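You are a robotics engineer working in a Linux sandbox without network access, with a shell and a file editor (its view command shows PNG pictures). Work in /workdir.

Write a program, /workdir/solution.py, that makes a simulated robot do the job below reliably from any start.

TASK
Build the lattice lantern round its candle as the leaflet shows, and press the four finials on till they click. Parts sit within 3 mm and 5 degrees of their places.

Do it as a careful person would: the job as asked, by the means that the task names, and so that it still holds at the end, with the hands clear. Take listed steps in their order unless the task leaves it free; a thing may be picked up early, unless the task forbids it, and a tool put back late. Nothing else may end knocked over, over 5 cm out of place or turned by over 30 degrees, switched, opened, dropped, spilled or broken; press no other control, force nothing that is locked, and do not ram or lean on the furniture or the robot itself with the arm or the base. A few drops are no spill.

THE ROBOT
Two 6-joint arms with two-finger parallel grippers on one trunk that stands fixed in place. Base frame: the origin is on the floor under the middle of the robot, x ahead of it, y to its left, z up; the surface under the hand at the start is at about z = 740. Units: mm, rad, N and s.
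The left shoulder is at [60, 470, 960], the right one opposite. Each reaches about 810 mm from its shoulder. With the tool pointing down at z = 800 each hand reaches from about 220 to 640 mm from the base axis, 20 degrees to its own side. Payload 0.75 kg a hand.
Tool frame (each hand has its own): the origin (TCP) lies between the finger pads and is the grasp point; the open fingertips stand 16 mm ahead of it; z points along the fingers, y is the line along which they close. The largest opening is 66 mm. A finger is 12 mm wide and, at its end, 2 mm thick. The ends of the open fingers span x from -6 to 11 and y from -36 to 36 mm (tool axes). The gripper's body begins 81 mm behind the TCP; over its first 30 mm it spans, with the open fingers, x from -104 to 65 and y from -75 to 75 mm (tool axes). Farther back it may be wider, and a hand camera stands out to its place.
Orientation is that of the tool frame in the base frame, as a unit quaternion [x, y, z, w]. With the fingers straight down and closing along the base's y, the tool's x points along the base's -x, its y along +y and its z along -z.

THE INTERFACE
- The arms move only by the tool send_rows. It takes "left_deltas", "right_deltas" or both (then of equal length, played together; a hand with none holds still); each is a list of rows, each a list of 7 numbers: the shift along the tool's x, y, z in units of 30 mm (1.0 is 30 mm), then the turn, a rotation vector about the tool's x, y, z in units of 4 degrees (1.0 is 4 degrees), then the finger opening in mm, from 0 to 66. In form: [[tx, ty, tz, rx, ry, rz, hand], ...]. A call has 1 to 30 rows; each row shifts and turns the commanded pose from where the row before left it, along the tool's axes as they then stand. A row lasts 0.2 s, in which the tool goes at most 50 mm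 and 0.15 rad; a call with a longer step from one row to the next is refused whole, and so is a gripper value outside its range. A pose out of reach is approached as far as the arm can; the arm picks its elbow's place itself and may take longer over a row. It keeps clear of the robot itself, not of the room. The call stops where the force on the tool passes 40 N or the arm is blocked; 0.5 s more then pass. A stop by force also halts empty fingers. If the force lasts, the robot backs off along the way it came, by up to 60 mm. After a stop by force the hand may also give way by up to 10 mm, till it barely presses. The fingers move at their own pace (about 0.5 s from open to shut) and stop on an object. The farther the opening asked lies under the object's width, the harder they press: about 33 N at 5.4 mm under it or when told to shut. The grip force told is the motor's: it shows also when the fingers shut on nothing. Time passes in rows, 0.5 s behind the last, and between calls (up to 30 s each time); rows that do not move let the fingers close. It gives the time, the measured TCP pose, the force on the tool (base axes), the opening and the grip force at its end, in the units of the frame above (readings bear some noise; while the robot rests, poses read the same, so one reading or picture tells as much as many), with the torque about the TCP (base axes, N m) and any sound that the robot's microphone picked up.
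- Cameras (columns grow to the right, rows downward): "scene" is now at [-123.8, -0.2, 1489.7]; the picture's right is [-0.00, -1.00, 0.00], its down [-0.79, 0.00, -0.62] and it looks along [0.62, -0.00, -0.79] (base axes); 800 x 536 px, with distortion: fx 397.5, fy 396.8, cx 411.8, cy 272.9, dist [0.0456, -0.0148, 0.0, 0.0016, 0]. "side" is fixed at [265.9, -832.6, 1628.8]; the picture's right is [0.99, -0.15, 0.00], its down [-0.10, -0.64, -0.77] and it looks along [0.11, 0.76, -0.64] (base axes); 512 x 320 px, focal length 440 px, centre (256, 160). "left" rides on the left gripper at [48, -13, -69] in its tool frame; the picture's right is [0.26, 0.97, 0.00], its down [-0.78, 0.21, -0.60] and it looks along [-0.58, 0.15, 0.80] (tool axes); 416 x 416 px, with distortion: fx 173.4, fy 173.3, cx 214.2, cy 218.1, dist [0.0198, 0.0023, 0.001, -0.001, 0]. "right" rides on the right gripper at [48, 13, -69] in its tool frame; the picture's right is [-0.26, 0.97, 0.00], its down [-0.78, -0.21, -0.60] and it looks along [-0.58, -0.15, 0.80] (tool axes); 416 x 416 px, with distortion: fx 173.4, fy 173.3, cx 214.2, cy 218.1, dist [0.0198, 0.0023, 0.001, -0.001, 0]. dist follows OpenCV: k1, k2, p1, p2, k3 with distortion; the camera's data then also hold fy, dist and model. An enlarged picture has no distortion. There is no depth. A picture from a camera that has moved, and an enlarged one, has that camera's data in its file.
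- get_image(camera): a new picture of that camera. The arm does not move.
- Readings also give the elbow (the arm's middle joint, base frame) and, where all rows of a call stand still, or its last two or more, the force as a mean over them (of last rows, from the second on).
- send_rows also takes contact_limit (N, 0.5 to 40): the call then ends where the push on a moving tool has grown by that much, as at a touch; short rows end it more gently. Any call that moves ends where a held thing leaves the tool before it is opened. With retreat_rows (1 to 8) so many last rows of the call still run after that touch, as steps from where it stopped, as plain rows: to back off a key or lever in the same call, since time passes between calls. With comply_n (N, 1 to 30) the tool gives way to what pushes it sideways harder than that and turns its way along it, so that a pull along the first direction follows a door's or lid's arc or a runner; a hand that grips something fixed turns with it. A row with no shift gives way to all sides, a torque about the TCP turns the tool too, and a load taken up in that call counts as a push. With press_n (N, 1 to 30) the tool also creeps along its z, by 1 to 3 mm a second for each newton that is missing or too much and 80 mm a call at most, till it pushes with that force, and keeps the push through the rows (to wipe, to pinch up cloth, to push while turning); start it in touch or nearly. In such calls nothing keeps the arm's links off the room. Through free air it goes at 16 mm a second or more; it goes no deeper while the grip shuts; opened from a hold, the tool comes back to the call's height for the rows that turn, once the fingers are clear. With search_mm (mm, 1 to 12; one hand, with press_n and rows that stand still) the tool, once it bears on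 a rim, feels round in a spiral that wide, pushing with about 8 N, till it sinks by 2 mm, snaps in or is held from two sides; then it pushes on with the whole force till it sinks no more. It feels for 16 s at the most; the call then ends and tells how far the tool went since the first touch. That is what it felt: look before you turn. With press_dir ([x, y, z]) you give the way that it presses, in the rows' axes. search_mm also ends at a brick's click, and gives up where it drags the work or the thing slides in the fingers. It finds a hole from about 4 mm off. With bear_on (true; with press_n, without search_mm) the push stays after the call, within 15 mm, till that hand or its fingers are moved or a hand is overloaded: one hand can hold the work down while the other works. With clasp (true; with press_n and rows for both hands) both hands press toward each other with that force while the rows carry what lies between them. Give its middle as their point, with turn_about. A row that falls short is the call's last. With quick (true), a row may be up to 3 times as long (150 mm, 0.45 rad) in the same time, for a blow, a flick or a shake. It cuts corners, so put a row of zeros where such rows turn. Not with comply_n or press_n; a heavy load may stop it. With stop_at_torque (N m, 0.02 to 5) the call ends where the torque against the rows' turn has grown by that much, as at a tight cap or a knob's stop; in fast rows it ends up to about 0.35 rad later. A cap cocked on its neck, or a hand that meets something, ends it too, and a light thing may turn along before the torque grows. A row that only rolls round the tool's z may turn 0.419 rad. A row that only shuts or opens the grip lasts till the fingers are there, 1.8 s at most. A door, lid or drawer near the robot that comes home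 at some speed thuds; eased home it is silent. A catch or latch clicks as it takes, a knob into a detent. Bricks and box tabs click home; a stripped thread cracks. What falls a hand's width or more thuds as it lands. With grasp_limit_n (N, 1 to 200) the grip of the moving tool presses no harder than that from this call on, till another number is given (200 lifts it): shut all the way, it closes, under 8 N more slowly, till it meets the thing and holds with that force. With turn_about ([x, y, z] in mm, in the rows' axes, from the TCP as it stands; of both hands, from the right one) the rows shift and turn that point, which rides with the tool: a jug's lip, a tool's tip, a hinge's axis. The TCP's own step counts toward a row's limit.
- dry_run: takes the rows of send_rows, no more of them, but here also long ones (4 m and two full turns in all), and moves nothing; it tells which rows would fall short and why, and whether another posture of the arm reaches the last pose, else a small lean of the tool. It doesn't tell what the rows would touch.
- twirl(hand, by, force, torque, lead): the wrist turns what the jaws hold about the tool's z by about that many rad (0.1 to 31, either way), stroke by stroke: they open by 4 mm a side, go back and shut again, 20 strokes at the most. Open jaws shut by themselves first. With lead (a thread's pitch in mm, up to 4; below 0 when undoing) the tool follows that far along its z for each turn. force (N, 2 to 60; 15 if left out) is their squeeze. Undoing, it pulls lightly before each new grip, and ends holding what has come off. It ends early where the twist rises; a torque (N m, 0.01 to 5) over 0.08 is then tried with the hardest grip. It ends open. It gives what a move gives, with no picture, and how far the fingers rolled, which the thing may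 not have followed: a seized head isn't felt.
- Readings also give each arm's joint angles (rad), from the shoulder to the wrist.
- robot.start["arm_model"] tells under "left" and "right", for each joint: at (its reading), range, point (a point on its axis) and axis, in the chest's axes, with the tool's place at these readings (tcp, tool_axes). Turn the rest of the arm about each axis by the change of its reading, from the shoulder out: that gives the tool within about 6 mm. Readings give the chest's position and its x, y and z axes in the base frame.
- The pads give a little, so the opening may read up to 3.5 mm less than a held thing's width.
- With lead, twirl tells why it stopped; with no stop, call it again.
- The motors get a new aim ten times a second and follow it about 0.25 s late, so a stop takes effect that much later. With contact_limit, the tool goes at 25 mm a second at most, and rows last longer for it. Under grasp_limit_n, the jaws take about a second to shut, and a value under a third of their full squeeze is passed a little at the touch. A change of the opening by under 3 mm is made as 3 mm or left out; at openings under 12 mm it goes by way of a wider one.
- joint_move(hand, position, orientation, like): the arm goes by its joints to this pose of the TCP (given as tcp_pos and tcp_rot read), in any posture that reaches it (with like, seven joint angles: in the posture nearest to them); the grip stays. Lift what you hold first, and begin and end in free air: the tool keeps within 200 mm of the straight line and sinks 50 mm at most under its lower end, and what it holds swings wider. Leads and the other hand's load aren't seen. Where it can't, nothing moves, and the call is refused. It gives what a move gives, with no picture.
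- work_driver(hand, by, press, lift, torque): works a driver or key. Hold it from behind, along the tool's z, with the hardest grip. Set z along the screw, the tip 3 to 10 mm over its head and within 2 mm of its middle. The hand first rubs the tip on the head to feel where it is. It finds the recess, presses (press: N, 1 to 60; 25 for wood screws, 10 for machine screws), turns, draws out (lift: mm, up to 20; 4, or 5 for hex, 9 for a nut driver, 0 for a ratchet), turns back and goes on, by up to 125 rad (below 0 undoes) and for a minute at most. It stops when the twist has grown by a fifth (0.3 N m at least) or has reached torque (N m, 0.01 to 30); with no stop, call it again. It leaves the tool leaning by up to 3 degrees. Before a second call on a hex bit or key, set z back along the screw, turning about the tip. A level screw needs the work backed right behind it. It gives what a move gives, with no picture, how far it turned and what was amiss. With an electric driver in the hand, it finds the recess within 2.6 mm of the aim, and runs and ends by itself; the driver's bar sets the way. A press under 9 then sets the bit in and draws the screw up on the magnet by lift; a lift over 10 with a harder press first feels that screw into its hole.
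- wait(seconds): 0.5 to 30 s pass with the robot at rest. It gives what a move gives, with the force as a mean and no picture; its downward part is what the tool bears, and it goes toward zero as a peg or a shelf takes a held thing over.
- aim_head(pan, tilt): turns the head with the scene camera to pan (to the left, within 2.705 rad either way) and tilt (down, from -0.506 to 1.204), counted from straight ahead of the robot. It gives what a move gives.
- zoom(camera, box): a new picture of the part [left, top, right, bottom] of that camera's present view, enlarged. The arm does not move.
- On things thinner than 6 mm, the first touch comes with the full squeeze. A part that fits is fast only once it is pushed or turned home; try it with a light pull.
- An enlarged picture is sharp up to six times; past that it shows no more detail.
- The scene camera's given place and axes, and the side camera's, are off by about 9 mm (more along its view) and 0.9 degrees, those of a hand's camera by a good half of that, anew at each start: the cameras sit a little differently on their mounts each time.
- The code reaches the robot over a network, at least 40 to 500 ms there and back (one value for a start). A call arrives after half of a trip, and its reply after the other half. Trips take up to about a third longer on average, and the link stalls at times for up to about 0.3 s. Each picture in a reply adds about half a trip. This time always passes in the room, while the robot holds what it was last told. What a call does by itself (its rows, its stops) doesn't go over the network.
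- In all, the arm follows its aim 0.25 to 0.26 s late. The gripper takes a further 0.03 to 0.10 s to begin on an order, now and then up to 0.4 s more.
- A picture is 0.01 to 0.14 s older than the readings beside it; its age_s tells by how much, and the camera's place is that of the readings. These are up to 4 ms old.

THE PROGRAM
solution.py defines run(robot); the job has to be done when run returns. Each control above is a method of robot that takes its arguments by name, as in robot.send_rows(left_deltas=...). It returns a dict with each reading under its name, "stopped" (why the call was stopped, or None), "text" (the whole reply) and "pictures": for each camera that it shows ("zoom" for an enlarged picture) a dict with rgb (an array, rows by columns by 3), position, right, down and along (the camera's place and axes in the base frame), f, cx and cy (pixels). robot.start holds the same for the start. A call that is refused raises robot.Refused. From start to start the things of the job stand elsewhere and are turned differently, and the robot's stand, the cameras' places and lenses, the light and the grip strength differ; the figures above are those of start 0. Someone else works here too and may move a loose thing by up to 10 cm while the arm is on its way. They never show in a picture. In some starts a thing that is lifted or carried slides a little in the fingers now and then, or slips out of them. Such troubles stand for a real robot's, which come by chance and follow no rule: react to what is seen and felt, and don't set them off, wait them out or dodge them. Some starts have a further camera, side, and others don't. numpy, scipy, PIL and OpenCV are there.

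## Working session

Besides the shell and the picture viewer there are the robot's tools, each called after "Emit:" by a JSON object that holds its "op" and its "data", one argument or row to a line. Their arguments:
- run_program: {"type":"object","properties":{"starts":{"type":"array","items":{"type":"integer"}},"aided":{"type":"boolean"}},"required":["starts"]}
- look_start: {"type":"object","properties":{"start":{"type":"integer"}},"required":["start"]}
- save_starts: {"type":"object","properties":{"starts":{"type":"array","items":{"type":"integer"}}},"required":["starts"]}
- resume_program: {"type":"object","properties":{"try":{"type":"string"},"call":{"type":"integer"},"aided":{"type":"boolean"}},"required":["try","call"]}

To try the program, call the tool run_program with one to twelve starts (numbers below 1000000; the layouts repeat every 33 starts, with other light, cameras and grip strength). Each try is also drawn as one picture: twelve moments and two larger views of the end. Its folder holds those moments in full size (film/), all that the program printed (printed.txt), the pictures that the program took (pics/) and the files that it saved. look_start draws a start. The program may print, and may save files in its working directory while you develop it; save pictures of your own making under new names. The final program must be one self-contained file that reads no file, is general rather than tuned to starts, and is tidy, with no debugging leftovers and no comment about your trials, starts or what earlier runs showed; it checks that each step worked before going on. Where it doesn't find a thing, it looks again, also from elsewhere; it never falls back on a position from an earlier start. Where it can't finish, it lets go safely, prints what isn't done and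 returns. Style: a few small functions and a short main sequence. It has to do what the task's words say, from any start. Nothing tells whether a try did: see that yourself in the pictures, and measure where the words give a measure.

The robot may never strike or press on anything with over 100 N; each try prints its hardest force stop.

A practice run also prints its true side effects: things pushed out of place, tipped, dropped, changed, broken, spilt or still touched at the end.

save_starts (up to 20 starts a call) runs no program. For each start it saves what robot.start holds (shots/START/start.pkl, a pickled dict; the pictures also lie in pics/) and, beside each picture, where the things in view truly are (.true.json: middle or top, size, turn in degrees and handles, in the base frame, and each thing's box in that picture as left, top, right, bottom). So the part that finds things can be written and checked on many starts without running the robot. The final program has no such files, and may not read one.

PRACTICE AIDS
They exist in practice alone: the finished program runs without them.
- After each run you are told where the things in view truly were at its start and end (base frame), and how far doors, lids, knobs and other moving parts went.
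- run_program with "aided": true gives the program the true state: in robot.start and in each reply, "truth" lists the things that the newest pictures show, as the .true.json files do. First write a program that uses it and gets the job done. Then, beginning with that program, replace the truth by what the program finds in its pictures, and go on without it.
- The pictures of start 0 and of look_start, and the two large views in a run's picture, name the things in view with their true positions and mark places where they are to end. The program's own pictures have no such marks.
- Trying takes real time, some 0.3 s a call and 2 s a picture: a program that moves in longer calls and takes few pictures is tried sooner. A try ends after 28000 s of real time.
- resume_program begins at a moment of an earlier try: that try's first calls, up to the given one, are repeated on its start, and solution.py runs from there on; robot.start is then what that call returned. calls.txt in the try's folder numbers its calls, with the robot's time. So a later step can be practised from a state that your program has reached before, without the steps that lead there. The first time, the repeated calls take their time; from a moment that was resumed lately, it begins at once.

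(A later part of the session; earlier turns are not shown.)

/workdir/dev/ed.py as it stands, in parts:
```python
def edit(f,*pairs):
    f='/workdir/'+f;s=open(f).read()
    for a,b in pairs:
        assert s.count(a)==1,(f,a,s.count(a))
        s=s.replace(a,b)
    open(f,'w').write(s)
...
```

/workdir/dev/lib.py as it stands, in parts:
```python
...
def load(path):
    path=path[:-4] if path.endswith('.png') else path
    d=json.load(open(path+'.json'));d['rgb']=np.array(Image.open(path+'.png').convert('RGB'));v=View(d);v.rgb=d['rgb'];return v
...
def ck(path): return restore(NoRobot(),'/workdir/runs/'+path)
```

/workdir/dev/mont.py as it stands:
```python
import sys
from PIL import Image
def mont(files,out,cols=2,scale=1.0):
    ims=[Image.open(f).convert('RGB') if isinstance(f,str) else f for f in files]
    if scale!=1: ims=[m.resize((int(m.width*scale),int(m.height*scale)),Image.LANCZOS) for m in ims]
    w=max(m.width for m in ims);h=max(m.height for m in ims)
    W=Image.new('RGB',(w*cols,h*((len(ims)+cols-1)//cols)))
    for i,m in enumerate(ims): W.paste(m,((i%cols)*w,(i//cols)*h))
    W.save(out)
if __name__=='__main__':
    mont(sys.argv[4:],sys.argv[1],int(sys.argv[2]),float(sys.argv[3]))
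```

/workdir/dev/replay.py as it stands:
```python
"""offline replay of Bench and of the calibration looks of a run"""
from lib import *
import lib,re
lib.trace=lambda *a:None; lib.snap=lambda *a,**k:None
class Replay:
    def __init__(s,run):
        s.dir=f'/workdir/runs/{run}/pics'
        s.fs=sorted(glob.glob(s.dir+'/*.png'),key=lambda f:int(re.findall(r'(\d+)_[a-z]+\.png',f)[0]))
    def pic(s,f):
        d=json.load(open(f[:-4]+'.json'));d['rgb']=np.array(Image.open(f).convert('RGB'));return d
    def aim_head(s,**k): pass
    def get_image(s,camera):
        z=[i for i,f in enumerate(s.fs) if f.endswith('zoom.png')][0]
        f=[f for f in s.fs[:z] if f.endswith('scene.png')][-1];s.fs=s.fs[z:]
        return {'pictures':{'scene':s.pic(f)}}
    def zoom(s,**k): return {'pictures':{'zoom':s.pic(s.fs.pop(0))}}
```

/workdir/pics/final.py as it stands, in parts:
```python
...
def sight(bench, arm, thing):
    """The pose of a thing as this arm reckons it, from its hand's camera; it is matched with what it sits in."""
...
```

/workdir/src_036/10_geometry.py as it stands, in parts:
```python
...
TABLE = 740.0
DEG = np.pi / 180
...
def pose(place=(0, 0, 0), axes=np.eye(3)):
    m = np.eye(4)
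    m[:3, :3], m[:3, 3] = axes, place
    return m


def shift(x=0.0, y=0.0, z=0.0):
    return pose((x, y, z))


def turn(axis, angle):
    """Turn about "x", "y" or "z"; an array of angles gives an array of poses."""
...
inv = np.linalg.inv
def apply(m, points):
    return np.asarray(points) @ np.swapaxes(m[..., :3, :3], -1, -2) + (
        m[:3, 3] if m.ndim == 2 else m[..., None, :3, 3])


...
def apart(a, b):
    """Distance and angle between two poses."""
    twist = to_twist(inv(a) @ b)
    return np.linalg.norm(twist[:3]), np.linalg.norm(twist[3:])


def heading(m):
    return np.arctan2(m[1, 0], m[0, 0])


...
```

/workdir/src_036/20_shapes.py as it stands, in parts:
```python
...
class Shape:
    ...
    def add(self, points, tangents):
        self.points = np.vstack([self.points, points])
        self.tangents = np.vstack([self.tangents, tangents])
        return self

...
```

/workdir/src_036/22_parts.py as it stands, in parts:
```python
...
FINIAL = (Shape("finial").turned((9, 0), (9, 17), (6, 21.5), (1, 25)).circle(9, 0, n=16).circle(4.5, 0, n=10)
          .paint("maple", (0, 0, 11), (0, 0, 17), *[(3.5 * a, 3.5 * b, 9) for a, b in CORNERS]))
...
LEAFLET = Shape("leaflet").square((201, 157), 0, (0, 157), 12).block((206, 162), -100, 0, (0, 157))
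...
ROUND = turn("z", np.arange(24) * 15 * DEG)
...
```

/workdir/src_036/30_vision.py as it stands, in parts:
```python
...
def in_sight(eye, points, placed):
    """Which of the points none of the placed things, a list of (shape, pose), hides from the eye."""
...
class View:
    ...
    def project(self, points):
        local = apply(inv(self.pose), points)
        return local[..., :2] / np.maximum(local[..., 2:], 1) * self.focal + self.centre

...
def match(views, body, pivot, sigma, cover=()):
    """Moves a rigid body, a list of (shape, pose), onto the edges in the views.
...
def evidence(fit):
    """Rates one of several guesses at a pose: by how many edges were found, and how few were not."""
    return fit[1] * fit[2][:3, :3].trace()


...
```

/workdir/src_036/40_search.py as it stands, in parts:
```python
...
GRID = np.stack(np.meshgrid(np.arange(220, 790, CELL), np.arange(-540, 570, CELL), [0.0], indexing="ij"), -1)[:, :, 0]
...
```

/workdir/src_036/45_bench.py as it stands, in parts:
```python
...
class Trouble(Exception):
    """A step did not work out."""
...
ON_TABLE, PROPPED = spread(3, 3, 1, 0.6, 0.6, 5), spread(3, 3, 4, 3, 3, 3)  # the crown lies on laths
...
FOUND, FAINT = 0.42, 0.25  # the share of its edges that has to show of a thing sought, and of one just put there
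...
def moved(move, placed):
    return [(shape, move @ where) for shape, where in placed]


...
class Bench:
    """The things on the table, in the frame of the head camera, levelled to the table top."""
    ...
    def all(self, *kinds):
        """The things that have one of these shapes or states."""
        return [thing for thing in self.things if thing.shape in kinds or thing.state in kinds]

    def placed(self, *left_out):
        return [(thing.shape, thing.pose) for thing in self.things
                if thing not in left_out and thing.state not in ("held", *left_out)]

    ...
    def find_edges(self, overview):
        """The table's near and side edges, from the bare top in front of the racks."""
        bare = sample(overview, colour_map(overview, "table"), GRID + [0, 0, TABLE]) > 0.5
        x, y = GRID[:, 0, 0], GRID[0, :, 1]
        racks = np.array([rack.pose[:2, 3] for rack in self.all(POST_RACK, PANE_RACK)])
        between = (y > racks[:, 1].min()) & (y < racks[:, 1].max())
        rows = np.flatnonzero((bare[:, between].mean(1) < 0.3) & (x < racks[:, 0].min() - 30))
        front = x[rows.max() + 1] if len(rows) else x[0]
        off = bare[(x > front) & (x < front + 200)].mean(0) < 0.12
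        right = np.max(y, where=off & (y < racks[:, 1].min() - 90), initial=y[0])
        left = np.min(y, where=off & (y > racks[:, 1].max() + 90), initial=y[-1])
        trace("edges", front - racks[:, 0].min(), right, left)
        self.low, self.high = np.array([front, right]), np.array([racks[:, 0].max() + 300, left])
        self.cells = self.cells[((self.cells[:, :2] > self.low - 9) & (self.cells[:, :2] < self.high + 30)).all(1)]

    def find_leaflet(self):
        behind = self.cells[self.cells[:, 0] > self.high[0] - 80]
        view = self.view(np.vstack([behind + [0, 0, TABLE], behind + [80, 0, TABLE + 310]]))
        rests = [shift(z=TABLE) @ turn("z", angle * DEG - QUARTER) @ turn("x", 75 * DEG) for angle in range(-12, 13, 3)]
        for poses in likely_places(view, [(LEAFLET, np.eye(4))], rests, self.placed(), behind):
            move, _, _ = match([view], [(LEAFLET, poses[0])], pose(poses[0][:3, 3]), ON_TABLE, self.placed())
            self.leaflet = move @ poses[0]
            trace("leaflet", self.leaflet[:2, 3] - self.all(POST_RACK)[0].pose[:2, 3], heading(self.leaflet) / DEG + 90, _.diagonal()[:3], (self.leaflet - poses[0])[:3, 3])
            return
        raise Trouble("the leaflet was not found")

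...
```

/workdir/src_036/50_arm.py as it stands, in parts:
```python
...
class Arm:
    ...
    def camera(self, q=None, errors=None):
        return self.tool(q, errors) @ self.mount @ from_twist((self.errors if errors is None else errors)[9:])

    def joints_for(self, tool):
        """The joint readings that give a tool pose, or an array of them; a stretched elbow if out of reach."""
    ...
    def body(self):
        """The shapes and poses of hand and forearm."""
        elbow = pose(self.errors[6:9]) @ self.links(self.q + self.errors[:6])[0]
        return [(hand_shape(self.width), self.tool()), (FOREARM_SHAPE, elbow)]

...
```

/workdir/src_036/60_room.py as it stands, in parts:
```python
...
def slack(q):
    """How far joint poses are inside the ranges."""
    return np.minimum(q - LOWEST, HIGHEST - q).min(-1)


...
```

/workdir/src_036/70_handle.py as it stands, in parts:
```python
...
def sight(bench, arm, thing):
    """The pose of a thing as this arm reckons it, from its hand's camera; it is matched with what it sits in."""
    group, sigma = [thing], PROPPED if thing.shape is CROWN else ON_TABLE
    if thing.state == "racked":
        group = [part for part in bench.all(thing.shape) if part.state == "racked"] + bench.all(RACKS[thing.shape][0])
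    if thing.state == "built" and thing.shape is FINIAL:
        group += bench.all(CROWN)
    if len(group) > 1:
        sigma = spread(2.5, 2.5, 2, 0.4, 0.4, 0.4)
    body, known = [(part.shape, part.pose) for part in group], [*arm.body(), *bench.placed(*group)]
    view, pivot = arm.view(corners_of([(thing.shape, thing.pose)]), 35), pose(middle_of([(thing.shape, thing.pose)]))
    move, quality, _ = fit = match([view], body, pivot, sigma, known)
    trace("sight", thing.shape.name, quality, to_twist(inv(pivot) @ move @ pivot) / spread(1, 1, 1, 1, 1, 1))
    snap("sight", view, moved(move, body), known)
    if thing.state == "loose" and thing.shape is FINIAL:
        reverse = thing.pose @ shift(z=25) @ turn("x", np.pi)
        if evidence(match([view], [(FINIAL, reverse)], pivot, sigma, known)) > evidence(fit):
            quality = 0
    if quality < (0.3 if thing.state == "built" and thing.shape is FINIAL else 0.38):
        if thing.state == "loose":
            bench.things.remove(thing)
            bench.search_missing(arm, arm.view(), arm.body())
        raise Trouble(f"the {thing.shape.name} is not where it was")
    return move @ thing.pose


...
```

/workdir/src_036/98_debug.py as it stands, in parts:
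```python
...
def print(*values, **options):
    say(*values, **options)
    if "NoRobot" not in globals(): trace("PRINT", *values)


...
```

```bash
cd /workdir/dev; cat > z6.py <<'E'
from lib import *
import lib,re
from multiprocessing import Pool
lib.trace=lambda *a:None
def cases(d):
    fs=sorted(glob.glob(d+'/ck*.pkl'),key=lambda f:int(re.findall(r'ck(\d+)',f)[0]))
    if not fs: return
    b,arms=ck(fs[0][8:]);done=set()
    for f in sorted(glob.glob(d+'/pics/*_zoom.json'),key=lambda f:int(re.findall(r'(\d+)_zoom',f)[0])):
        j=json.load(open(f))
        if j['position'][2]>1000 or j['f']<250: continue
        for k,t in enumerate(b.all(FINIAL)):
            c=apply(t.pose,(0,0,12.5))
            if k in done or not 90<np.linalg.norm(c-j['position'])<165: continue
            v=load(f[:-5]+'.png');raw=v.pose;best=None
            for arm in arms:
                e=arm.errors;arm.errors=np.zeros(15);q=arm.joints_for(raw@inv(arm.mount));arm.errors=e
                if slack(q)<-0.1: continue
                arm.q=q;v.pose=arm.camera();arm.width=32
                off=np.linalg.norm(v.project(c)-np.array(v.image.shape[1::-1])/2)
                if best is None or off<best[0]: best=(off,arm,v.pose)
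            if best and best[0]<25:
                v.pose=best[2];done.add(k);yield f,v,t,[*best[1].body(),*b.placed(t)]
def one(d):
    cv2.setNumThreads(1);out=[]
    for f,v,t,known in cases(d):
        pivot=pose(apply(t.pose,(0,0,12.5)));t0=time.time()
        fits=[match([v],[(FINIAL,pivot@r@inv(pivot)@t.pose)],pivot,ON_TABLE,known) for r in ROUND]
        ev=np.array([evidence(x) for x in fits]);yaw=np.array([(heading(x[0])/DEG+15*k+180)%360-180 for k,x in enumerate(fits)])
        far=abs(yaw-yaw[0])>12;k=ev.argmax();r=np.where(far,ev,0).argmax()
        out.append(f'{f[8:-10]} q0 {fits[0][1]:.2f} yaw0 {yaw[0]:.0f} best yaw {yaw[k]:.0f} q {fits[k][1]:.2f} x{ev[k]/ev[0]:.2f} | rival yaw {yaw[r]:.0f} q {fits[r][1]:.2f} x{ev[r]/ev[0]:.2f} | rev x{ev[12]/ev[0]:.2f} {time.time()-t0:.1f}s')
    return out
if __name__=='__main__':
    with Pool(2) as p:
        for o in p.imap(one,sorted(glob.glob('../runs/03[2356]_*'))):
            for l in o: print(l,flush=True)
E
time OMP_NUM_THREADS=1 OPENBLAS_NUM_THREADS=1 python z6.py
```

```text
032_start165/pics/188 q0 0.32 yaw0 1 best yaw 1 q 0.32 x1.00 | rival yaw 95 q 0.23 x0.80 | rev x0.74 0.8s
032_start167/pics/736 q0 0.59 yaw0 1 best yaw 1 q 0.59 x1.00 | rival yaw -179 q 0.31 x0.40 | rev x0.40 0.7s
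032_start167/pics/795 q0 0.63 yaw0 -1 best yaw -1 q 0.63 x1.00 | rival yaw 179 q 0.26 x0.26 | rev x0.26 0.7s
032_start167/pics/853 q0 0.78 yaw0 -1 best yaw -1 q 0.78 x1.00 | rival yaw -90 q 0.30 x0.15 | rev x0.10 0.7s
032_start167/pics/912 q0 0.63 yaw0 1 best yaw 1 q 0.63 x1.00 | rival yaw -89 q 0.35 x0.21 | rev x0.16 0.7s
032_start168/pics/876 q0 0.62 yaw0 1 best yaw 1 q 0.62 x1.00 | rival yaw -89 q 0.44 x0.51 | rev x0.14 0.7s
032_start168/pics/935 q0 0.59 yaw0 2 best yaw 2 q 0.59 x1.00 | rival yaw -89 q 0.28 x0.33 | rev x0.19 0.7s
032_start168/pics/1049 q0 0.60 yaw0 -1 best yaw -1 q 0.60 x1.00 | rival yaw 88 q 0.33 x0.41 | rev x0.16 0.7s
032_start170/pics/106 q0 0.09 yaw0 -1 best yaw -91 q 0.18 x6.83 | rival yaw -91 q 0.18 x6.83 | rev x2.52 0.7s
032_start170/pics/742 q0 0.66 yaw0 -1 best yaw -1 q 0.66 x1.00 | rival yaw 178 q 0.24 x0.19 | rev x0.19 0.7s
032_start170/pics/859 q0 0.49 yaw0 -0 best yaw -0 q 0.49 x1.00 | rival yaw -123 q 0.23 x0.20 | rev x0.18 0.8s
032_start170/pics/945 q0 0.65 yaw0 -0 best yaw -0 q 0.65 x1.00 | rival yaw -121 q 0.25 x0.21 | rev x0.12 0.7s
032_start171/pics/782 q0 0.54 yaw0 -0 best yaw -0 q 0.54 x1.00 | rival yaw 179 q 0.22 x0.24 | rev x0.24 0.7s
032_start171/pics/800 q0 0.63 yaw0 -1 best yaw -1 q 0.63 x1.00 | rival yaw 179 q 0.21 x0.16 | rev x0.16 0.7s
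032_start171/pics/875 q0 0.58 yaw0 0 best yaw 0 q 0.58 x1.00 | rival yaw 122 q 0.29 x0.36 | rev x0.21 0.7s
032_start171/pics/949 q0 0.56 yaw0 -3 best yaw -3 q 0.56 x1.00 | rival yaw 178 q 0.12 x0.08 | rev x0.08 0.7s
032_start173/pics/103 q0 0.17 yaw0 1 best yaw -30 q 0.31 x3.42 | rival yaw -30 q 0.31 x3.42 | rev x1.35 0.6s
032_start173/pics/764 q0 0.58 yaw0 3 best yaw 3 q 0.58 x1.00 | rival yaw -86 q 0.26 x0.30 | rev x0.15 0.7s
032_start173/pics/819 q0 0.50 yaw0 0 best yaw 0 q 0.50 x1.00 | rival yaw 90 q 0.17 x0.19 | rev x0.17 0.7s
032_start173/pics/882 q0 0.64 yaw0 -0 best yaw -0 q 0.64 x1.00 | rival yaw 118 q 0.26 x0.24 | rev x0.15 0.7s
032_start174/pics/187 q0 0.15 yaw0 1 best yaw -43 q 0.25 x2.80 | rival yaw -43 q 0.25 x2.80 | rev x0.93 0.6s
032_start174/pics/957 q0 0.49 yaw0 0 best yaw 0 q 0.49 x1.00 | rival yaw -90 q 0.37 x0.88 | rev x0.16 0.6s
032_start174/pics/1086 q0 0.46 yaw0 -4 best yaw -4 q 0.46 x1.00 | rival yaw 32 q 0.29 x0.33 | rev x0.17 0.7s
032_start176/pics/841 q0 0.53 yaw0 -0 best yaw -0 q 0.53 x1.00 | rival yaw -179 q 0.16 x0.13 | rev x0.13 0.7s
032_start176/pics/915 q0 0.45 yaw0 -1 best yaw -1 q 0.45 x1.00 | rival yaw 150 q 0.13 x0.14 | rev x0.11 0.7s
032_start177/pics/680 q0 0.01 yaw0 -0 best yaw -31 q 0.01 x5.80 | rival yaw -31 q 0.01 x5.80 | rev x2.38 0.7s
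032_start177/pics/694 q0 0.68 yaw0 -1 best yaw -1 q 0.68 x1.00 | rival yaw 179 q 0.19 x0.12 | rev x0.12 0.7s
032_start177/pics/755 q0 0.59 yaw0 -1 best yaw -1 q 0.59 x1.00 | rival yaw -91 q 0.37 x0.61 | rev x0.36 0.7s
032_start177/pics/821 q0 0.54 yaw0 6 best yaw -84 q 0.46 x1.09 | rival yaw -84 q 0.46 x1.09 | rev x0.23 0.7s
032_start179/pics/677 q0 0.55 yaw0 2 best yaw 2 q 0.55 x1.00 | rival yaw -86 q 0.27 x0.36 | rev x0.28 0.7s
032_start179/pics/736 q0 0.58 yaw0 0 best yaw 0 q 0.58 x1.00 | rival yaw -90 q 0.29 x0.37 | rev x0.24 0.7s
032_start179/pics/816 q0 0.62 yaw0 2 best yaw 2 q 0.62 x1.00 | rival yaw -88 q 0.39 x0.60 | rev x0.19 0.7s
032_start179/pics/855 q0 0.54 yaw0 0 best yaw -180 q 0.60 x1.88 | rival yaw -180 q 0.60 x1.88 | rev x1.88 0.6s
032_start180/pics/805 q0 0.71 yaw0 2 best yaw 2 q 0.71 x1.00 | rival yaw -87 q 0.36 x0.39 | rev x0.14 0.7s
032_start180/pics/863 q0 0.62 yaw0 1 best yaw 1 q 0.62 x1.00 | rival yaw -89 q 0.25 x0.25 | rev x0.18 0.7s
032_start180/pics/923 q0 0.65 yaw0 1 best yaw 1 q 0.65 x1.00 | rival yaw -88 q 0.31 x0.36 | rev x0.20 0.7s
032_start180/pics/981 q0 0.64 yaw0 -0 best yaw -0 q 0.64 x1.00 | rival yaw -90 q 0.28 x0.30 | rev x0.27 0.7s
032_start182/pics/771 q0 0.58 yaw0 -0 best yaw -0 q 0.58 x1.00 | rival yaw 180 q 0.30 x0.40 | rev x0.40 0.7s
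032_start182/pics/846 q0 0.62 yaw0 1 best yaw 1 q 0.62 x1.00 | rival yaw -89 q 0.39 x0.61 | rev x0.23 0.6s
032_start182/pics/923 q0 0.15 yaw0 -0 best yaw -60 q 0.23 x2.33 | rival yaw -60 q 0.23 x2.33 | rev x0.98 0.7s
032_start182/pics/1015 q0 0.59 yaw0 1 best yaw 1 q 0.59 x1.00 | rival yaw -179 q 0.32 x0.30 | rev x0.30 0.7s
033_start183/pics/924 q0 0.62 yaw0 0 best yaw 0 q 0.62 x1.00 | rival yaw 91 q 0.30 x0.36 | rev x0.20 0.7s
033_start183/pics/980 q0 0.53 yaw0 -1 best yaw -1 q 0.53 x1.00 | rival yaw -91 q 0.28 x0.43 | rev x0.25 0.6s
033_start183/pics/1035 q0 0.60 yaw0 -1 best yaw -1 q 0.60 x1.00 | rival yaw 90 q 0.30 x0.39 | rev x0.22 0.7s
033_start183/pics/1092 q0 0.52 yaw0 1 best yaw -89 q 0.45 x1.17 | rival yaw -89 q 0.45 x1.17 | rev x0.30 0.6s
033_start185/pics/760 q0 0.53 yaw0 -1 best yaw -1 q 0.53 x1.00 | rival yaw 179 q 0.19 x0.20 | rev x0.20 0.6s
033_start185/pics/825 q0 0.54 yaw0 -0 best yaw -0 q 0.54 x1.00 | rival yaw 180 q 0.33 x0.21 | rev x0.21 0.7s
033_start185/pics/907 q0 0.50 yaw0 0 best yaw 0 q 0.50 x1.00 | rival yaw 121 q 0.24 x0.32 | rev x0.25 0.7s
033_start185/pics/969 q0 0.62 yaw0 1 best yaw 1 q 0.62 x1.00 | rival yaw -179 q 0.24 x0.24 | rev x0.24 0.7s
033_start186/pics/777 q0 0.62 yaw0 1 best yaw 1 q 0.62 x1.00 | rival yaw -179 q 0.35 x0.30 | rev x0.30 0.7s
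033_start186/pics/841 q0 0.73 yaw0 -1 best yaw -1 q 0.73 x1.00 | rival yaw -91 q 0.32 x0.30 | rev x0.26 0.7s
033_start186/pics/903 q0 0.06 yaw0 -1 best yaw -100 q 0.08 x2.88 | rival yaw -100 q 0.08 x2.88 | rev x1.72 0.6s
033_start186/pics/979 q0 0.74 yaw0 -2 best yaw -2 q 0.74 x1.00 | rival yaw 178 q 0.47 x0.40 | rev x0.40 0.7s
033_start188/pics/155 q0 0.25 yaw0 -1 best yaw -90 q 0.38 x2.29 | rival yaw -90 q 0.38 x2.29 | rev x0.86 0.7s
033_start188/pics/865 q0 0.63 yaw0 -1 best yaw -1 q 0.63 x1.00 | rival yaw -91 q 0.38 x0.58 | rev x0.33 0.6s
033_start189/pics/750 q0 0.59 yaw0 -1 best yaw -1 q 0.59 x1.00 | rival yaw -91 q 0.30 x0.35 | rev x0.28 0.7s
033_start189/pics/809 q0 0.62 yaw0 1 best yaw 1 q 0.62 x1.00 | rival yaw 90 q 0.24 x0.14 | rev x0.13 0.7s
033_start189/pics/896 q0 0.65 yaw0 -0 best yaw -0 q 0.65 x1.00 | rival yaw 89 q 0.22 x0.17 | rev x0.14 0.7s
033_start189/pics/954 q0 0.62 yaw0 1 best yaw 1 q 0.62 x1.00 | rival yaw -90 q 0.30 x0.31 | rev x0.29 0.7s
033_start191/pics/825 q0 0.60 yaw0 -1 best yaw -1 q 0.60 x1.00 | rival yaw -90 q 0.23 x0.23 | rev x0.21 0.6s
033_start191/pics/885 q0 0.56 yaw0 3 best yaw 3 q 0.56 x1.00 | rival yaw -88 q 0.25 x0.30 | rev x0.28 0.6s
033_start191/pics/1045 q0 0.61 yaw0 -0 best yaw -0 q 0.61 x1.00 | rival yaw 179 q 0.21 x0.17 | rev x0.17 0.7s
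033_start193/pics/809 q0 0.57 yaw0 -1 best yaw -1 q 0.57 x1.00 | rival yaw -91 q 0.36 x0.62 | rev x0.20 0.7s
033_start193/pics/883 q0 0.52 yaw0 0 best yaw 0 q 0.52 x1.00 | rival yaw 180 q 0.36 x0.31 | rev x0.31 0.7s
033_start193/pics/965 q0 0.58 yaw0 1 best yaw 1 q 0.58 x1.00 | rival yaw -89 q 0.41 x0.76 | rev x0.22 0.7s
033_start193/pics/1025 q0 0.53 yaw0 1 best yaw 1 q 0.53 x1.00 | rival yaw -89 q 0.29 x0.46 | rev x0.17 0.7s
033_start197/pics/674 q0 0.60 yaw0 1 best yaw 1 q 0.60 x1.00 | rival yaw -179 q 0.49 x0.45 | rev x0.45 0.6s
033_start197/pics/755 q0 0.58 yaw0 -0 best yaw -0 q 0.58 x1.00 | rival yaw 180 q 0.25 x0.28 | rev x0.28 0.6s
033_start198/pics/956 q0 0.49 yaw0 -1 best yaw -1 q 0.49 x1.00 | rival yaw 179 q 0.36 x0.51 | rev x0.51 0.7s
033_start198/pics/1016 q0 0.51 yaw0 1 best yaw 1 q 0.51 x1.00 | rival yaw -89 q 0.31 x0.57 | rev x0.17 0.7s
033_start198/pics/1077 q0 0.56 yaw0 -1 best yaw -1 q 0.56 x1.00 | rival yaw 89 q 0.34 x0.52 | rev x0.25 0.7s
033_start198/pics/1137 q0 0.60 yaw0 0 best yaw 0 q 0.60 x1.00 | rival yaw -122 q 0.27 x0.29 | rev x0.23 0.7s
033_start199/pics/829 q0 0.71 yaw0 -1 best yaw -1 q 0.71 x1.00 | rival yaw 178 q 0.28 x0.25 | rev x0.25 0.7s
033_start199/pics/889 q0 0.68 yaw0 -0 best yaw -0 q 0.68 x1.00 | rival yaw 179 q 0.28 x0.25 | rev x0.25 0.7s
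033_start199/pics/927 q0 0.55 yaw0 -1 best yaw -1 q 0.55 x1.00 | rival yaw 180 q 0.30 x0.17 | rev x0.17 0.7s
033_start199/pics/1014 q0 0.65 yaw0 2 best yaw 2 q 0.65 x1.00 | rival yaw 123 q 0.25 x0.21 | rev x0.19 0.7s
033_start202/pics/1095 q0 0.54 yaw0 -0 best yaw -0 q 0.54 x1.00 | rival yaw -91 q 0.28 x0.43 | rev x0.20 0.7s
033_start202/pics/1155 q0 0.51 yaw0 -0 best yaw -0 q 0.51 x1.00 | rival yaw -90 q 0.30 x0.53 | rev x0.27 0.7s
033_start202/pics/1218 q0 0.56 yaw0 -2 best yaw -2 q 0.56 x1.00 | rival yaw -116 q 0.24 x0.28 | rev x0.25 0.7s
033_start202/pics/1275 q0 0.62 yaw0 -0 best yaw -0 q 0.62 x1.00 | rival yaw -90 q 0.24 x0.22 | rev x0.22 0.6s
035_start225/pics/654 q0 0.58 yaw0 -0 best yaw -0 q 0.58 x1.00 | rival yaw 179 q 0.22 x0.22 | rev x0.22 0.7s
035_start225/pics/714 q0 0.68 yaw0 1 best yaw 1 q 0.68 x1.00 | rival yaw -88 q 0.37 x0.46 | rev x0.20 0.7s
035_start225/pics/778 q0 0.63 yaw0 -1 best yaw -1 q 0.63 x1.00 | rival yaw 89 q 0.36 x0.45 | rev x0.24 0.7s
035_start228/pics/150 q0 0.49 yaw0 -1 best yaw -1 q 0.49 x1.00 | rival yaw -90 q 0.27 x0.29 | rev x0.24 0.7s
035_start228/pics/177 q0 0.58 yaw0 -1 best yaw -1 q 0.58 x1.00 | rival yaw 89 q 0.24 x0.27 | rev x0.24 0.7s
035_start228/pics/929 q0 0.58 yaw0 -1 best yaw -1 q 0.58 x1.00 | rival yaw 178 q 0.22 x0.20 | rev x0.20 0.7s
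036_start236/pics/100 q0 0.58 yaw0 -1 best yaw -1 q 0.58 x1.00 | rival yaw -91 q 0.27 x0.33 | rev x0.30 0.7s
036_start236/pics/131 q0 0.58 yaw0 -2 best yaw -2 q 0.58 x1.00 | rival yaw 88 q 0.40 x0.70 | rev x0.25 0.6s
036_start236/pics/710 q0 0.60 yaw0 -2 best yaw -2 q 0.60 x1.00 | rival yaw -93 q 0.34 x0.48 | rev x0.34 0.7s
036_start236/pics/775 q0 0.51 yaw0 -1 best yaw -1 q 0.51 x1.00 | rival yaw 180 q 0.35 x0.26 | rev x0.26 0.6s
036_start237/pics/133 q0 0.66 yaw0 1 best yaw 1 q 0.66 x1.00 | rival yaw 91 q 0.50 x0.88 | rev x0.25 0.6s
036_start237/pics/157 q0 0.54 yaw0 2 best yaw 2 q 0.54 x1.00 | rival yaw -178 q 0.31 x0.19 | rev x0.19 0.7s
036_start237/pics/881 q0 0.61 yaw0 -3 best yaw -3 q 0.61 x1.00 | rival yaw 147 q 0.22 x0.24 | rev x0.10 0.6s
036_start237/pics/973 q0 0.62 yaw0 -1 best yaw -1 q 0.62 x1.00 | rival yaw -91 q 0.29 x0.34 | rev x0.20 0.7s
036_start238/pics/130 q0 0.56 yaw0 -0 best yaw -0 q 0.56 x1.00 | rival yaw -90 q 0.36 x0.36 | rev x0.28 0.7s
036_start238/pics/813 q0 0.56 yaw0 1 best yaw 1 q 0.56 x1.00 | rival yaw -89 q 0.38 x0.68 | rev x0.14 0.7s
036_start238/pics/872 q0 0.53 yaw0 -0 best yaw -0 q 0.53 x1.00 | rival yaw 90 q 0.38 x0.74 | rev x0.34 0.7s
036_start239/pics/101 q0 0.60 yaw0 -1 best yaw -1 q 0.60 x1.00 | rival yaw 180 q 0.24 x0.27 | rev x0.27 0.7s
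036_start239/pics/745 q0 0.59 yaw0 1 best yaw 1 q 0.59 x1.00 | rival yaw -89 q 0.24 x0.24 | rev x0.13 0.7s
036_start239/pics/798 q0 0.58 yaw0 -1 best yaw -1 q 0.58 x1.00 | rival yaw 90 q 0.33 x0.47 | rev x0.09 0.7s
036_start239/pics/860 q0 0.58 yaw0 -1 best yaw -1 q 0.58 x1.00 | rival yaw -91 q 0.31 x0.43 | rev x0.12 0.7s
036_start240/pics/150 q0 0.55 yaw0 1 best yaw 1 q 0.55 x1.00 | rival yaw -179 q 0.43 x0.40 | rev x0.40 0.7s
036_start240/pics/185 q0 0.59 yaw0 1 best yaw 1 q 0.59 x1.00 | rival yaw -179 q 0.23 x0.22 | rev x0.22 0.7s
036_start240/pics/1040 q0 0.55 yaw0 2 best yaw 2 q 0.55 x1.00 | rival yaw -89 q 0.23 x0.17 | rev x0.11 0.6s
036_start241/pics/099 q0 0.63 yaw0 -0 best yaw -0 q 0.63 x1.00 | rival yaw -90 q 0.45 x0.74 | rev x0.20 0.7s
036_start241/pics/125 q0 0.55 yaw0 -1 best yaw -1 q 0.55 x1.00 | rival yaw -91 q 0.39 x0.46 | rev x0.21 0.7s
036_start241/pics/844 q0 0.64 yaw0 2 best yaw 2 q 0.64 x1.00 | rival yaw -178 q 0.34 x0.16 | rev x0.16 0.7s
036_start241/pics/971 q0 0.65 yaw0 0 best yaw 0 q 0.65 x1.00 | rival yaw -180 q 0.30 x0.25 | rev x0.25 0.7s
036_start242/pics/825 q0 0.58 yaw0 -1 best yaw -1 q 0.58 x1.00 | rival yaw 89 q 0.18 x0.15 | rev x0.12 0.7s
036_start242/pics/887 q0 0.55 yaw0 -0 best yaw -0 q 0.55 x1.00 | rival yaw 149 q 0.23 x0.24 | rev x0.12 0.6s
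036_start243/pics/103 q0 0.55 yaw0 -1 best yaw -1 q 0.55 x1.00 | rival yaw 180 q 0.36 x0.28 | rev x0.28 0.7s
036_start243/pics/705 q0 0.70 yaw0 -2 best yaw -2 q 0.70 x1.00 | rival yaw -119 q 0.19 x0.11 | rev x0.05 0.7s
036_start243/pics/765 q0 0.44 yaw0 -1 best yaw -1 q 0.44 x1.00 | rival yaw -180 q 0.16 x0.21 | rev x0.21 0.7s
036_start243/pics/904 q0 0.58 yaw0 6 best yaw 7 q 0.59 x1.03 | rival yaw -84 q 0.27 x0.33 | rev x0.31 0.7s
036_start244/pics/141 q0 0.62 yaw0 1 best yaw 1 q 0.62 x1.00 | rival yaw 91 q 0.37 x0.57 | rev x0.17 0.6s
036_start244/pics/174 q0 0.48 yaw0 -1 best yaw -1 q 0.48 x1.00 | rival yaw -91 q 0.28 x0.27 | rev x0.23 0.6s
036_start244/pics/867 q0 0.66 yaw0 -1 best yaw -1 q 0.66 x1.00 | rival yaw -91 q 0.31 x0.26 | rev x0.08 0.7s
036_start245/pics/653 q0 0.63 yaw0 2 best yaw 2 q 0.63 x1.00 | rival yaw -179 q 0.25 x0.23 | rev x0.23 0.7s
036_start245/pics/709 q0 0.59 yaw0 1 best yaw 1 q 0.59 x1.00 | rival yaw -90 q 0.29 x0.37 | rev x0.22 0.7s
036_start245/pics/768 q0 0.60 yaw0 0 best yaw 0 q 0.60 x1.00 | rival yaw -179 q 0.27 x0.28 | rev x0.28 0.7s
036_start245/pics/829 q0 0.55 yaw0 -0 best yaw 180 q 0.63 x2.01 | rival yaw 180 q 0.63 x2.01 | rev x2.01 0.7s
036_start246/pics/667 q0 0.69 yaw0 2 best yaw 2 q 0.69 x1.00 | rival yaw -89 q 0.29 x0.28 | rev x0.24 0.7s
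036_start246/pics/732 q0 0.58 yaw0 -2 best yaw -2 q 0.58 x1.00 | rival yaw -180 q 0.28 x0.34 | rev x0.34 0.6s
036_start246/pics/788 q0 0.57 yaw0 -0 best yaw -0 q 0.57 x1.00 | rival yaw -91 q 0.22 x0.23 | rev x0.20 0.7s
036_start246/pics/841 q0 0.63 yaw0 -1 best yaw -1 q 0.63 x1.00 | rival yaw -88 q 0.30 x0.34 | rev x0.33 0.7s
036_start247/pics/128 q0 0.63 yaw0 -0 best yaw -0 q 0.63 x1.00 | rival yaw 180 q 0.36 x0.31 | rev x0.31 0.7s
036_start247/pics/156 q0 0.54 yaw0 0 best yaw 0 q 0.54 x1.00 | rival yaw -90 q 0.28 x0.26 | rev x0.13 0.7s
036_start247/pics/864 q0 0.64 yaw0 0 best yaw 0 q 0.64 x1.00 | rival yaw -180 q 0.25 x0.23 | rev x0.23 0.7s
036_start247/pics/925 q0 0.69 yaw0 0 best yaw 0 q 0.69 x1.00 | rival yaw 179 q 0.24 x0.19 | rev x0.19 0.7s
real	0m51.693s
user	1m30.551s
sys	0m1.027s
```

```bash
cd /workdir/dev; python - <<'E'
from ed import *
edit('src/70_handle.py',
('''        reverse = thing.pose @ shift(z=25) @ turn("x", np.pi)
        if evidence(match([view], [(FINIAL, reverse)], pivot, sigma, known)) > evidence(fit):
            quality = 0
''','''        rival = max(((*match([view], moved(spin, body), pivot, sigma, known), spin)
                     for spin in pivot @ ROUND @ inv(pivot)), key=evidence)
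        if rival[1] > FOUND and evidence(rival) > 1.3 * evidence(fit):
            thing.pose = rival[0] @ rival[3] @ thing.pose
            raise Trouble("the finial lies another way round")
'''))
edit('src/45_bench.py',
('''        self.cells = self.cells[((self.cells[:, :2] > self.low - 9) & (self.cells[:, :2] < self.high + 30)).all(1)]
''','''        places = self.cells[:, :2]
        self.cells = self.cells[((places > self.low - 9) & (places < self.high + (90, 30))).all(1)]
'''),
('''    def find_leaflet(self):
        behind = self.cells[self.cells[:, 0] > self.high[0] - 80]
''','''    def find_leaflet(self):
        """Finds the leaflet behind the racks; the cells that it hides are not searched from then on."""
        behind = self.cells[abs(self.cells[:, 0] - self.high[0] + 25) < 55]
'''),
('''            self.leaflet = move @ poses[0]
''','''            self.leaflet = move @ poses[0]
            cover = [(LEAFLET, self.leaflet @ shift(z=-5))]
            self.cells = self.cells[in_sight(self.wide.pose[:3, 3], self.cells + [0, 0, TABLE + 9], cover)]
'''))
E
sed -n 1,36p ../src/70_handle.py; cat > z7.py <<'E'
from replay import *
from multiprocessing import Pool
class R3(Replay):
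    def get_image(s,camera):
        r=Replay.get_image(s,camera);w=r['pictures']['scene'];s.z=[]
        for f in s.fs:
            j=json.load(open(f[:-4]+'.json'))
            if j['position'][2]<1400: break
            k=j['f']/w['f'];s.z.append((np.array([w['cx']-j['cx']/k,w['cy']-j['cy']/k,w['cx']+(800-j['cx'])/k,w['cy']+(536-j['cy'])/k]),f))
        return r
    def zoom(s,camera,box):
        def cost(e): return abs(e[0]-box).sum()+20*np.maximum((e[0]-box)*[1,1,-1,-1]-15,0).sum()
        return {'pictures':{'zoom':s.pic(min(s.z,key=cost)[1])}}
def one(run):
    cv2.setNumThreads(1);b=Bench(R3(run),0,.9)
    fs=sorted(glob.glob(f'../runs/{run}/ck*.pkl'),key=lambda f:int(re.findall(r'ck(\d+)',f)[0]));old,_=ck(fs[0][8:])
    out=[]
    for t in b.all('loose'):
        d=min([(*apart(t.pose,o.pose),) for o in old.all(t.shape)],default=(99,0))
        if d[0]>3: out.append(f'NEW {t.shape.name} {t.pose[:3,3]} {np.arctan2(t.pose[1,2],t.pose[0,2])/DEG:.0f}')
    m=np.zeros(GRID.shape[:2],np.uint8);m[np.int32((b.cells[:,0]-220)/3+.5),np.int32((b.cells[:,1]+540)/3+.5)]=255
    return f"{run} loose {len(b.all('loose'))}/{len(old.all('loose'))} leaflet {apart(b.leaflet,old.leaflet)[0]:.1f} {out}",m[::-1,::-1]
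if __name__=='__main__':
    runs=[os.path.basename(d) for d in sorted(glob.glob('/workdir/runs/036_*'))]
    with Pool(2) as p: R=p.map(one,runs)
    for l,m in R: print(l)
    Image.fromarray(np.vstack([np.hstack([m for _,m in R[k:k+4]]) for k in (0,4,8)])).save('../pics/a.png')
E
time OMP_NUM_THREADS=1 OPENBLAS_NUM_THREADS=1 python z7.py
```

```text
# ---------------------------------------------------------------- taking and putting

def sight(bench, arm, thing):
    """The pose of a thing as this arm reckons it, from its hand's camera; it is matched with what it sits in."""
    group, sigma = [thing], PROPPED if thing.shape is CROWN else ON_TABLE
    if thing.state == "racked":
        group = [part for part in bench.all(thing.shape) if part.state == "racked"] + bench.all(RACKS[thing.shape][0])
    if thing.state == "built" and thing.shape is FINIAL:
        group += bench.all(CROWN)
    if len(group) > 1:
        sigma = spread(2.5, 2.5, 2, 0.4, 0.4, 0.4)
    body, known = [(part.shape, part.pose) for part in group], [*arm.body(), *bench.placed(*group)]
    view, pivot = arm.view(corners_of([(thing.shape, thing.pose)]), 35), pose(middle_of([(thing.shape, thing.pose)]))
    move, quality, _ = fit = match([view], body, pivot, sigma, known)
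    trace("sight", thing.shape.name, quality, to_twist(inv(pivot) @ move @ pivot) / spread(1, 1, 1, 1, 1, 1))
    snap("sight", view, moved(move, body), known)
    if thing.state == "loose" and thing.shape is FINIAL:
        rival = max(((*match([view], moved(spin, body), pivot, sigma, known), spin)
                     for spin in pivot @ ROUND @ inv(pivot)), key=evidence)
        if rival[1] > FOUND and evidence(rival) > 1.3 * evidence(fit):
            thing.pose = rival[0] @ rival[3] @ thing.pose
            raise Trouble("the finial lies another way round")
    if quality < (0.3 if thing.state == "built" and thing.shape is FINIAL else 0.38):
        if thing.state == "loose":
            bench.things.remove(thing)
            bench.search_missing(arm, arm.view(), arm.body())
        raise Trouble(f"the {thing.shape.name} is not where it was")
    return move @ thing.pose


def holds(move):
    return move.arm.opening == 0 and max(move.how.width - 4.5, 2) < move.arm.width < move.how.opening - 2


036_start236 loose 8/8 leaflet 1.9 []
036_start237 loose 8/8 leaflet 0.0 []
036_start238 loose 7/7 leaflet 0.8 []
036_start239 loose 8/8 leaflet 0.1 []
036_start240 loose 7/7 leaflet 1.4 []
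036_start241 loose 8/8 leaflet 0.7 []
036_start242 loose 6/6 leaflet 0.7 []
036_start243 loose 8/8 leaflet 0.0 []
036_start244 loose 7/7 leaflet 0.2 []
036_start245 loose 8/8 leaflet 1.7 ['NEW finial [ 719.62 -310.64  748.59] 30']
036_start246 loose 8/8 leaflet 0.0 []
036_start247 loose 8/8 leaflet 1.6 []
real	0m48.872s
user	1m33.377s
sys	0m1.816s
```

View /workdir/pics/a.png

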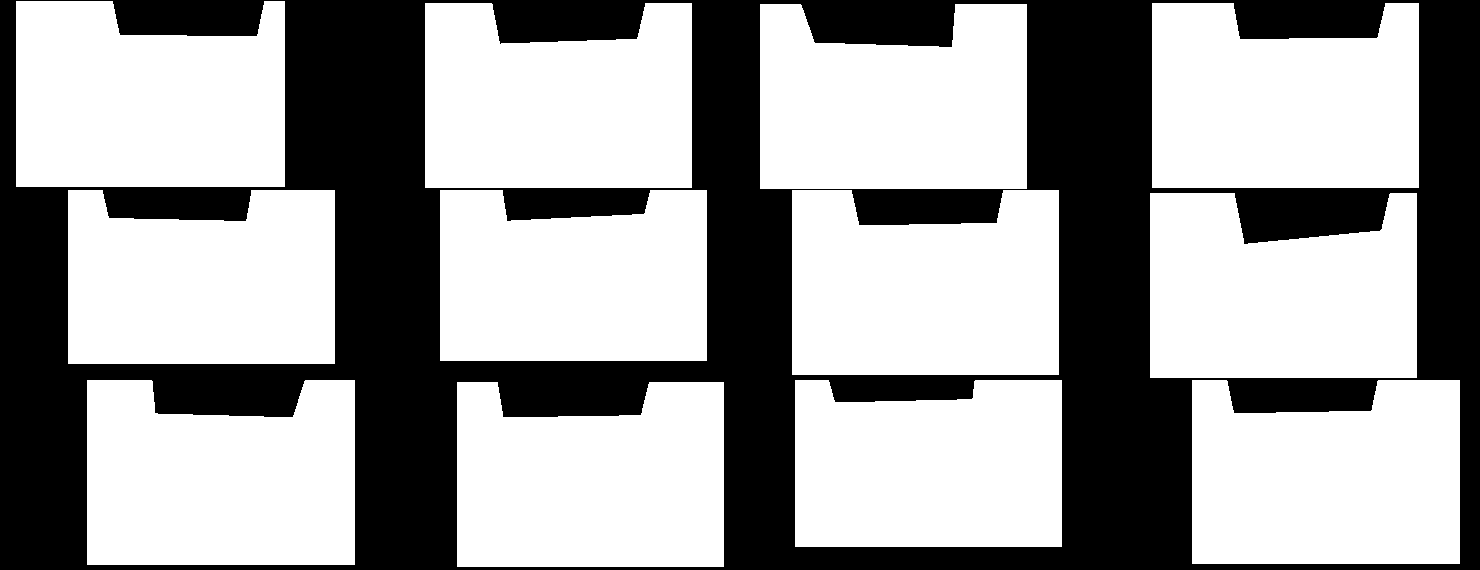

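```bash
cd /workdir/dev; python - <<'E'
from z6 import *
lib.snap=lambda *a,**k:None
for d in ('../runs/036_start245','../runs/032_start177'):
    for f,v,t,known in cases(d):
        class A:
            def view(s,*a): return v
            def body(s): return known[:2]
        class B:
            things=[t]
            def placed(s,*a): return known[2:]
            def search_missing(s,*a): pass
        before=np.arctan2(t.pose[1,2],t.pose[0,2])/DEG
        try: sight(B(),A(),t); r='ok'
        except Trouble as e:
            r=str(e)
            if 'round' in r: sight(B(),A(),t); r+=' -> second look ok'
        print(f[-22:],r,round(before),round(np.arctan2(t.pose[1,2],t.pose[0,2])/DEG),t.pose[2,3].round(1))
E
python final.py /workdir/solution.py; cd ..; python -m py_compile solution.py; wc -l solution.py; grep -nE "trace\(|snap\(|checkpoint|RESUME|open\(" solution.py; diff solution_034.py solution.py; cp solution.py solution_037.py; cp -r src src_037
```

```text
245/pics/653_zoom.json ok 35 35 749.0
245/pics/709_zoom.json ok -72 -72 748.8
245/pics/768_zoom.json ok -117 -117 749.2
245/pics/829_zoom.json the finial lies another way round -> second look ok -150 30 749.2
177/pics/680_zoom.json the finial is not where it was -4 -4 748.7
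177/pics/694_zoom.json ok 148 148 749.2
177/pics/755_zoom.json ok -44 -44 748.3
177/pics/821_zoom.json ok -131 -131 749.0
1752 lines
1752 solution.py
400:    return fit[1] * fit[2][:3, :3].trace()
631,633c631,632
<     def level(self, overview, standing):
<         """Corrects the camera's height and tilt so that these things stand flat on the table."""
<         places = np.array([thing.pose[:3, 3] for thing in standing])
---
>     def level(self, overview):
>         """Corrects the camera's height and tilt so that the racks and the base stand flat on the table."""
636,637c635,636
<         for thing, place in zip(standing, places):
<             x, y, _ = place - middle
---
>         for thing in self.all("fixed", BASE):
>             x, y, _ = thing.pose[:3, 3] - middle
641c640
<             pull += trust @ [TABLE - place[2], thing.pose[1, 2], -thing.pose[0, 2]]
---
>             pull += trust @ [TABLE - thing.pose[2, 3], thing.pose[1, 2], -thing.pose[0, 2]]
646a646,655
>     def stand_flat(self, group, sigma):
>         """Slides a rack with its parts, or the base, along the line of sight onto the table and matches it again."""
>         eye, where, body = self.wide.pose[:3, 3], group[0].pose, [(thing.shape, thing.pose) for thing in group]
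>         ray, middle = middle_of(body) - eye, apply(inv(where), middle_of(body))
>         pivot = pose(eye + ray * (TABLE + middle[2] - eye[2]) / ray[2])
>         flat = pivot @ turn("z", heading(where)) @ pose(-middle) @ inv(where)
>         move, _, _ = match([self.view(corners_of(body))], moved(flat, body), pivot, sigma, self.placed(*group))
>         for thing in group:
>             thing.pose = move @ flat @ thing.pose
> 
649c658
<         overview, standing = self.overview(), []
---
>         overview, groups = self.overview(), []
656,659c665,673
<             standing.append(Thing(shape, where, "fixed" if parts else "built"))
<             self.things += [standing[-1]] + [Thing(part, where @ slot, "racked") for part, slot in parts]
<             self.level(overview, standing)
<         self.base = standing[-1]
---
>             groups.append([Thing(shape, where, "fixed" if parts else "built")]
>                           + [Thing(part, where @ slot, "racked") for part, slot in parts])
>             self.things += groups[-1]
>             self.level(overview)
>         for sigma in [spread(3, 3, 3, 0.5, 0.5, 0.5)] * 2 + [spread(2, 2, 0.05, 0.02, 0.02, 0.5)]:
>             for group in groups:
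>                 self.stand_flat(group, sigma)
>             self.level(overview)
>         self.base = self.all(BASE)[0]
675c689,690
<         self.cells = self.cells[((self.cells[:, :2] > self.low - 9) & (self.cells[:, :2] < self.high + 30)).all(1)]
---
>         places = self.cells[:, :2]
>         self.cells = self.cells[((places > self.low - 9) & (places < self.high + (90, 30))).all(1)]
678c693,694
<         behind = self.cells[self.cells[:, 0] > self.high[0] - 80]
---
>         """Finds the leaflet behind the racks; the cells that it hides are not searched from then on."""
>         behind = self.cells[abs(self.cells[:, 0] - self.high[0] + 25) < 55]
683a700,701
>             cover = [(LEAFLET, self.leaflet @ shift(z=-5))]
>             self.cells = self.cells[in_sight(self.wide.pose[:3, 3], self.cells + [0, 0, TABLE + 9], cover)]
1111,1112c1129,1131
<             return
<     raise Trouble(f"the {arm.side} hand's camera could not be matched to the table")
---
>             break
>     if len(looks) < 4:
>         raise Trouble(f"the {arm.side} hand's camera could not be matched to the table")
1354,1356c1373,1377
<         reverse = thing.pose @ shift(z=25) @ turn("x", np.pi)
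<         if evidence(match([view], [(FINIAL, reverse)], pivot, sigma, known)) > evidence(fit):
<             quality = 0
---
>         rival = max(((*match([view], moved(spin, body), pivot, sigma, known), spin)
>                      for spin in pivot @ ROUND @ inv(pivot)), key=evidence)
>         if rival[1] > FOUND and evidence(rival) > 1.3 * evidence(fit):
>             thing.pose = rival[0] @ rival[3] @ thing.pose
>             raise Trouble("the finial lies another way round")
```

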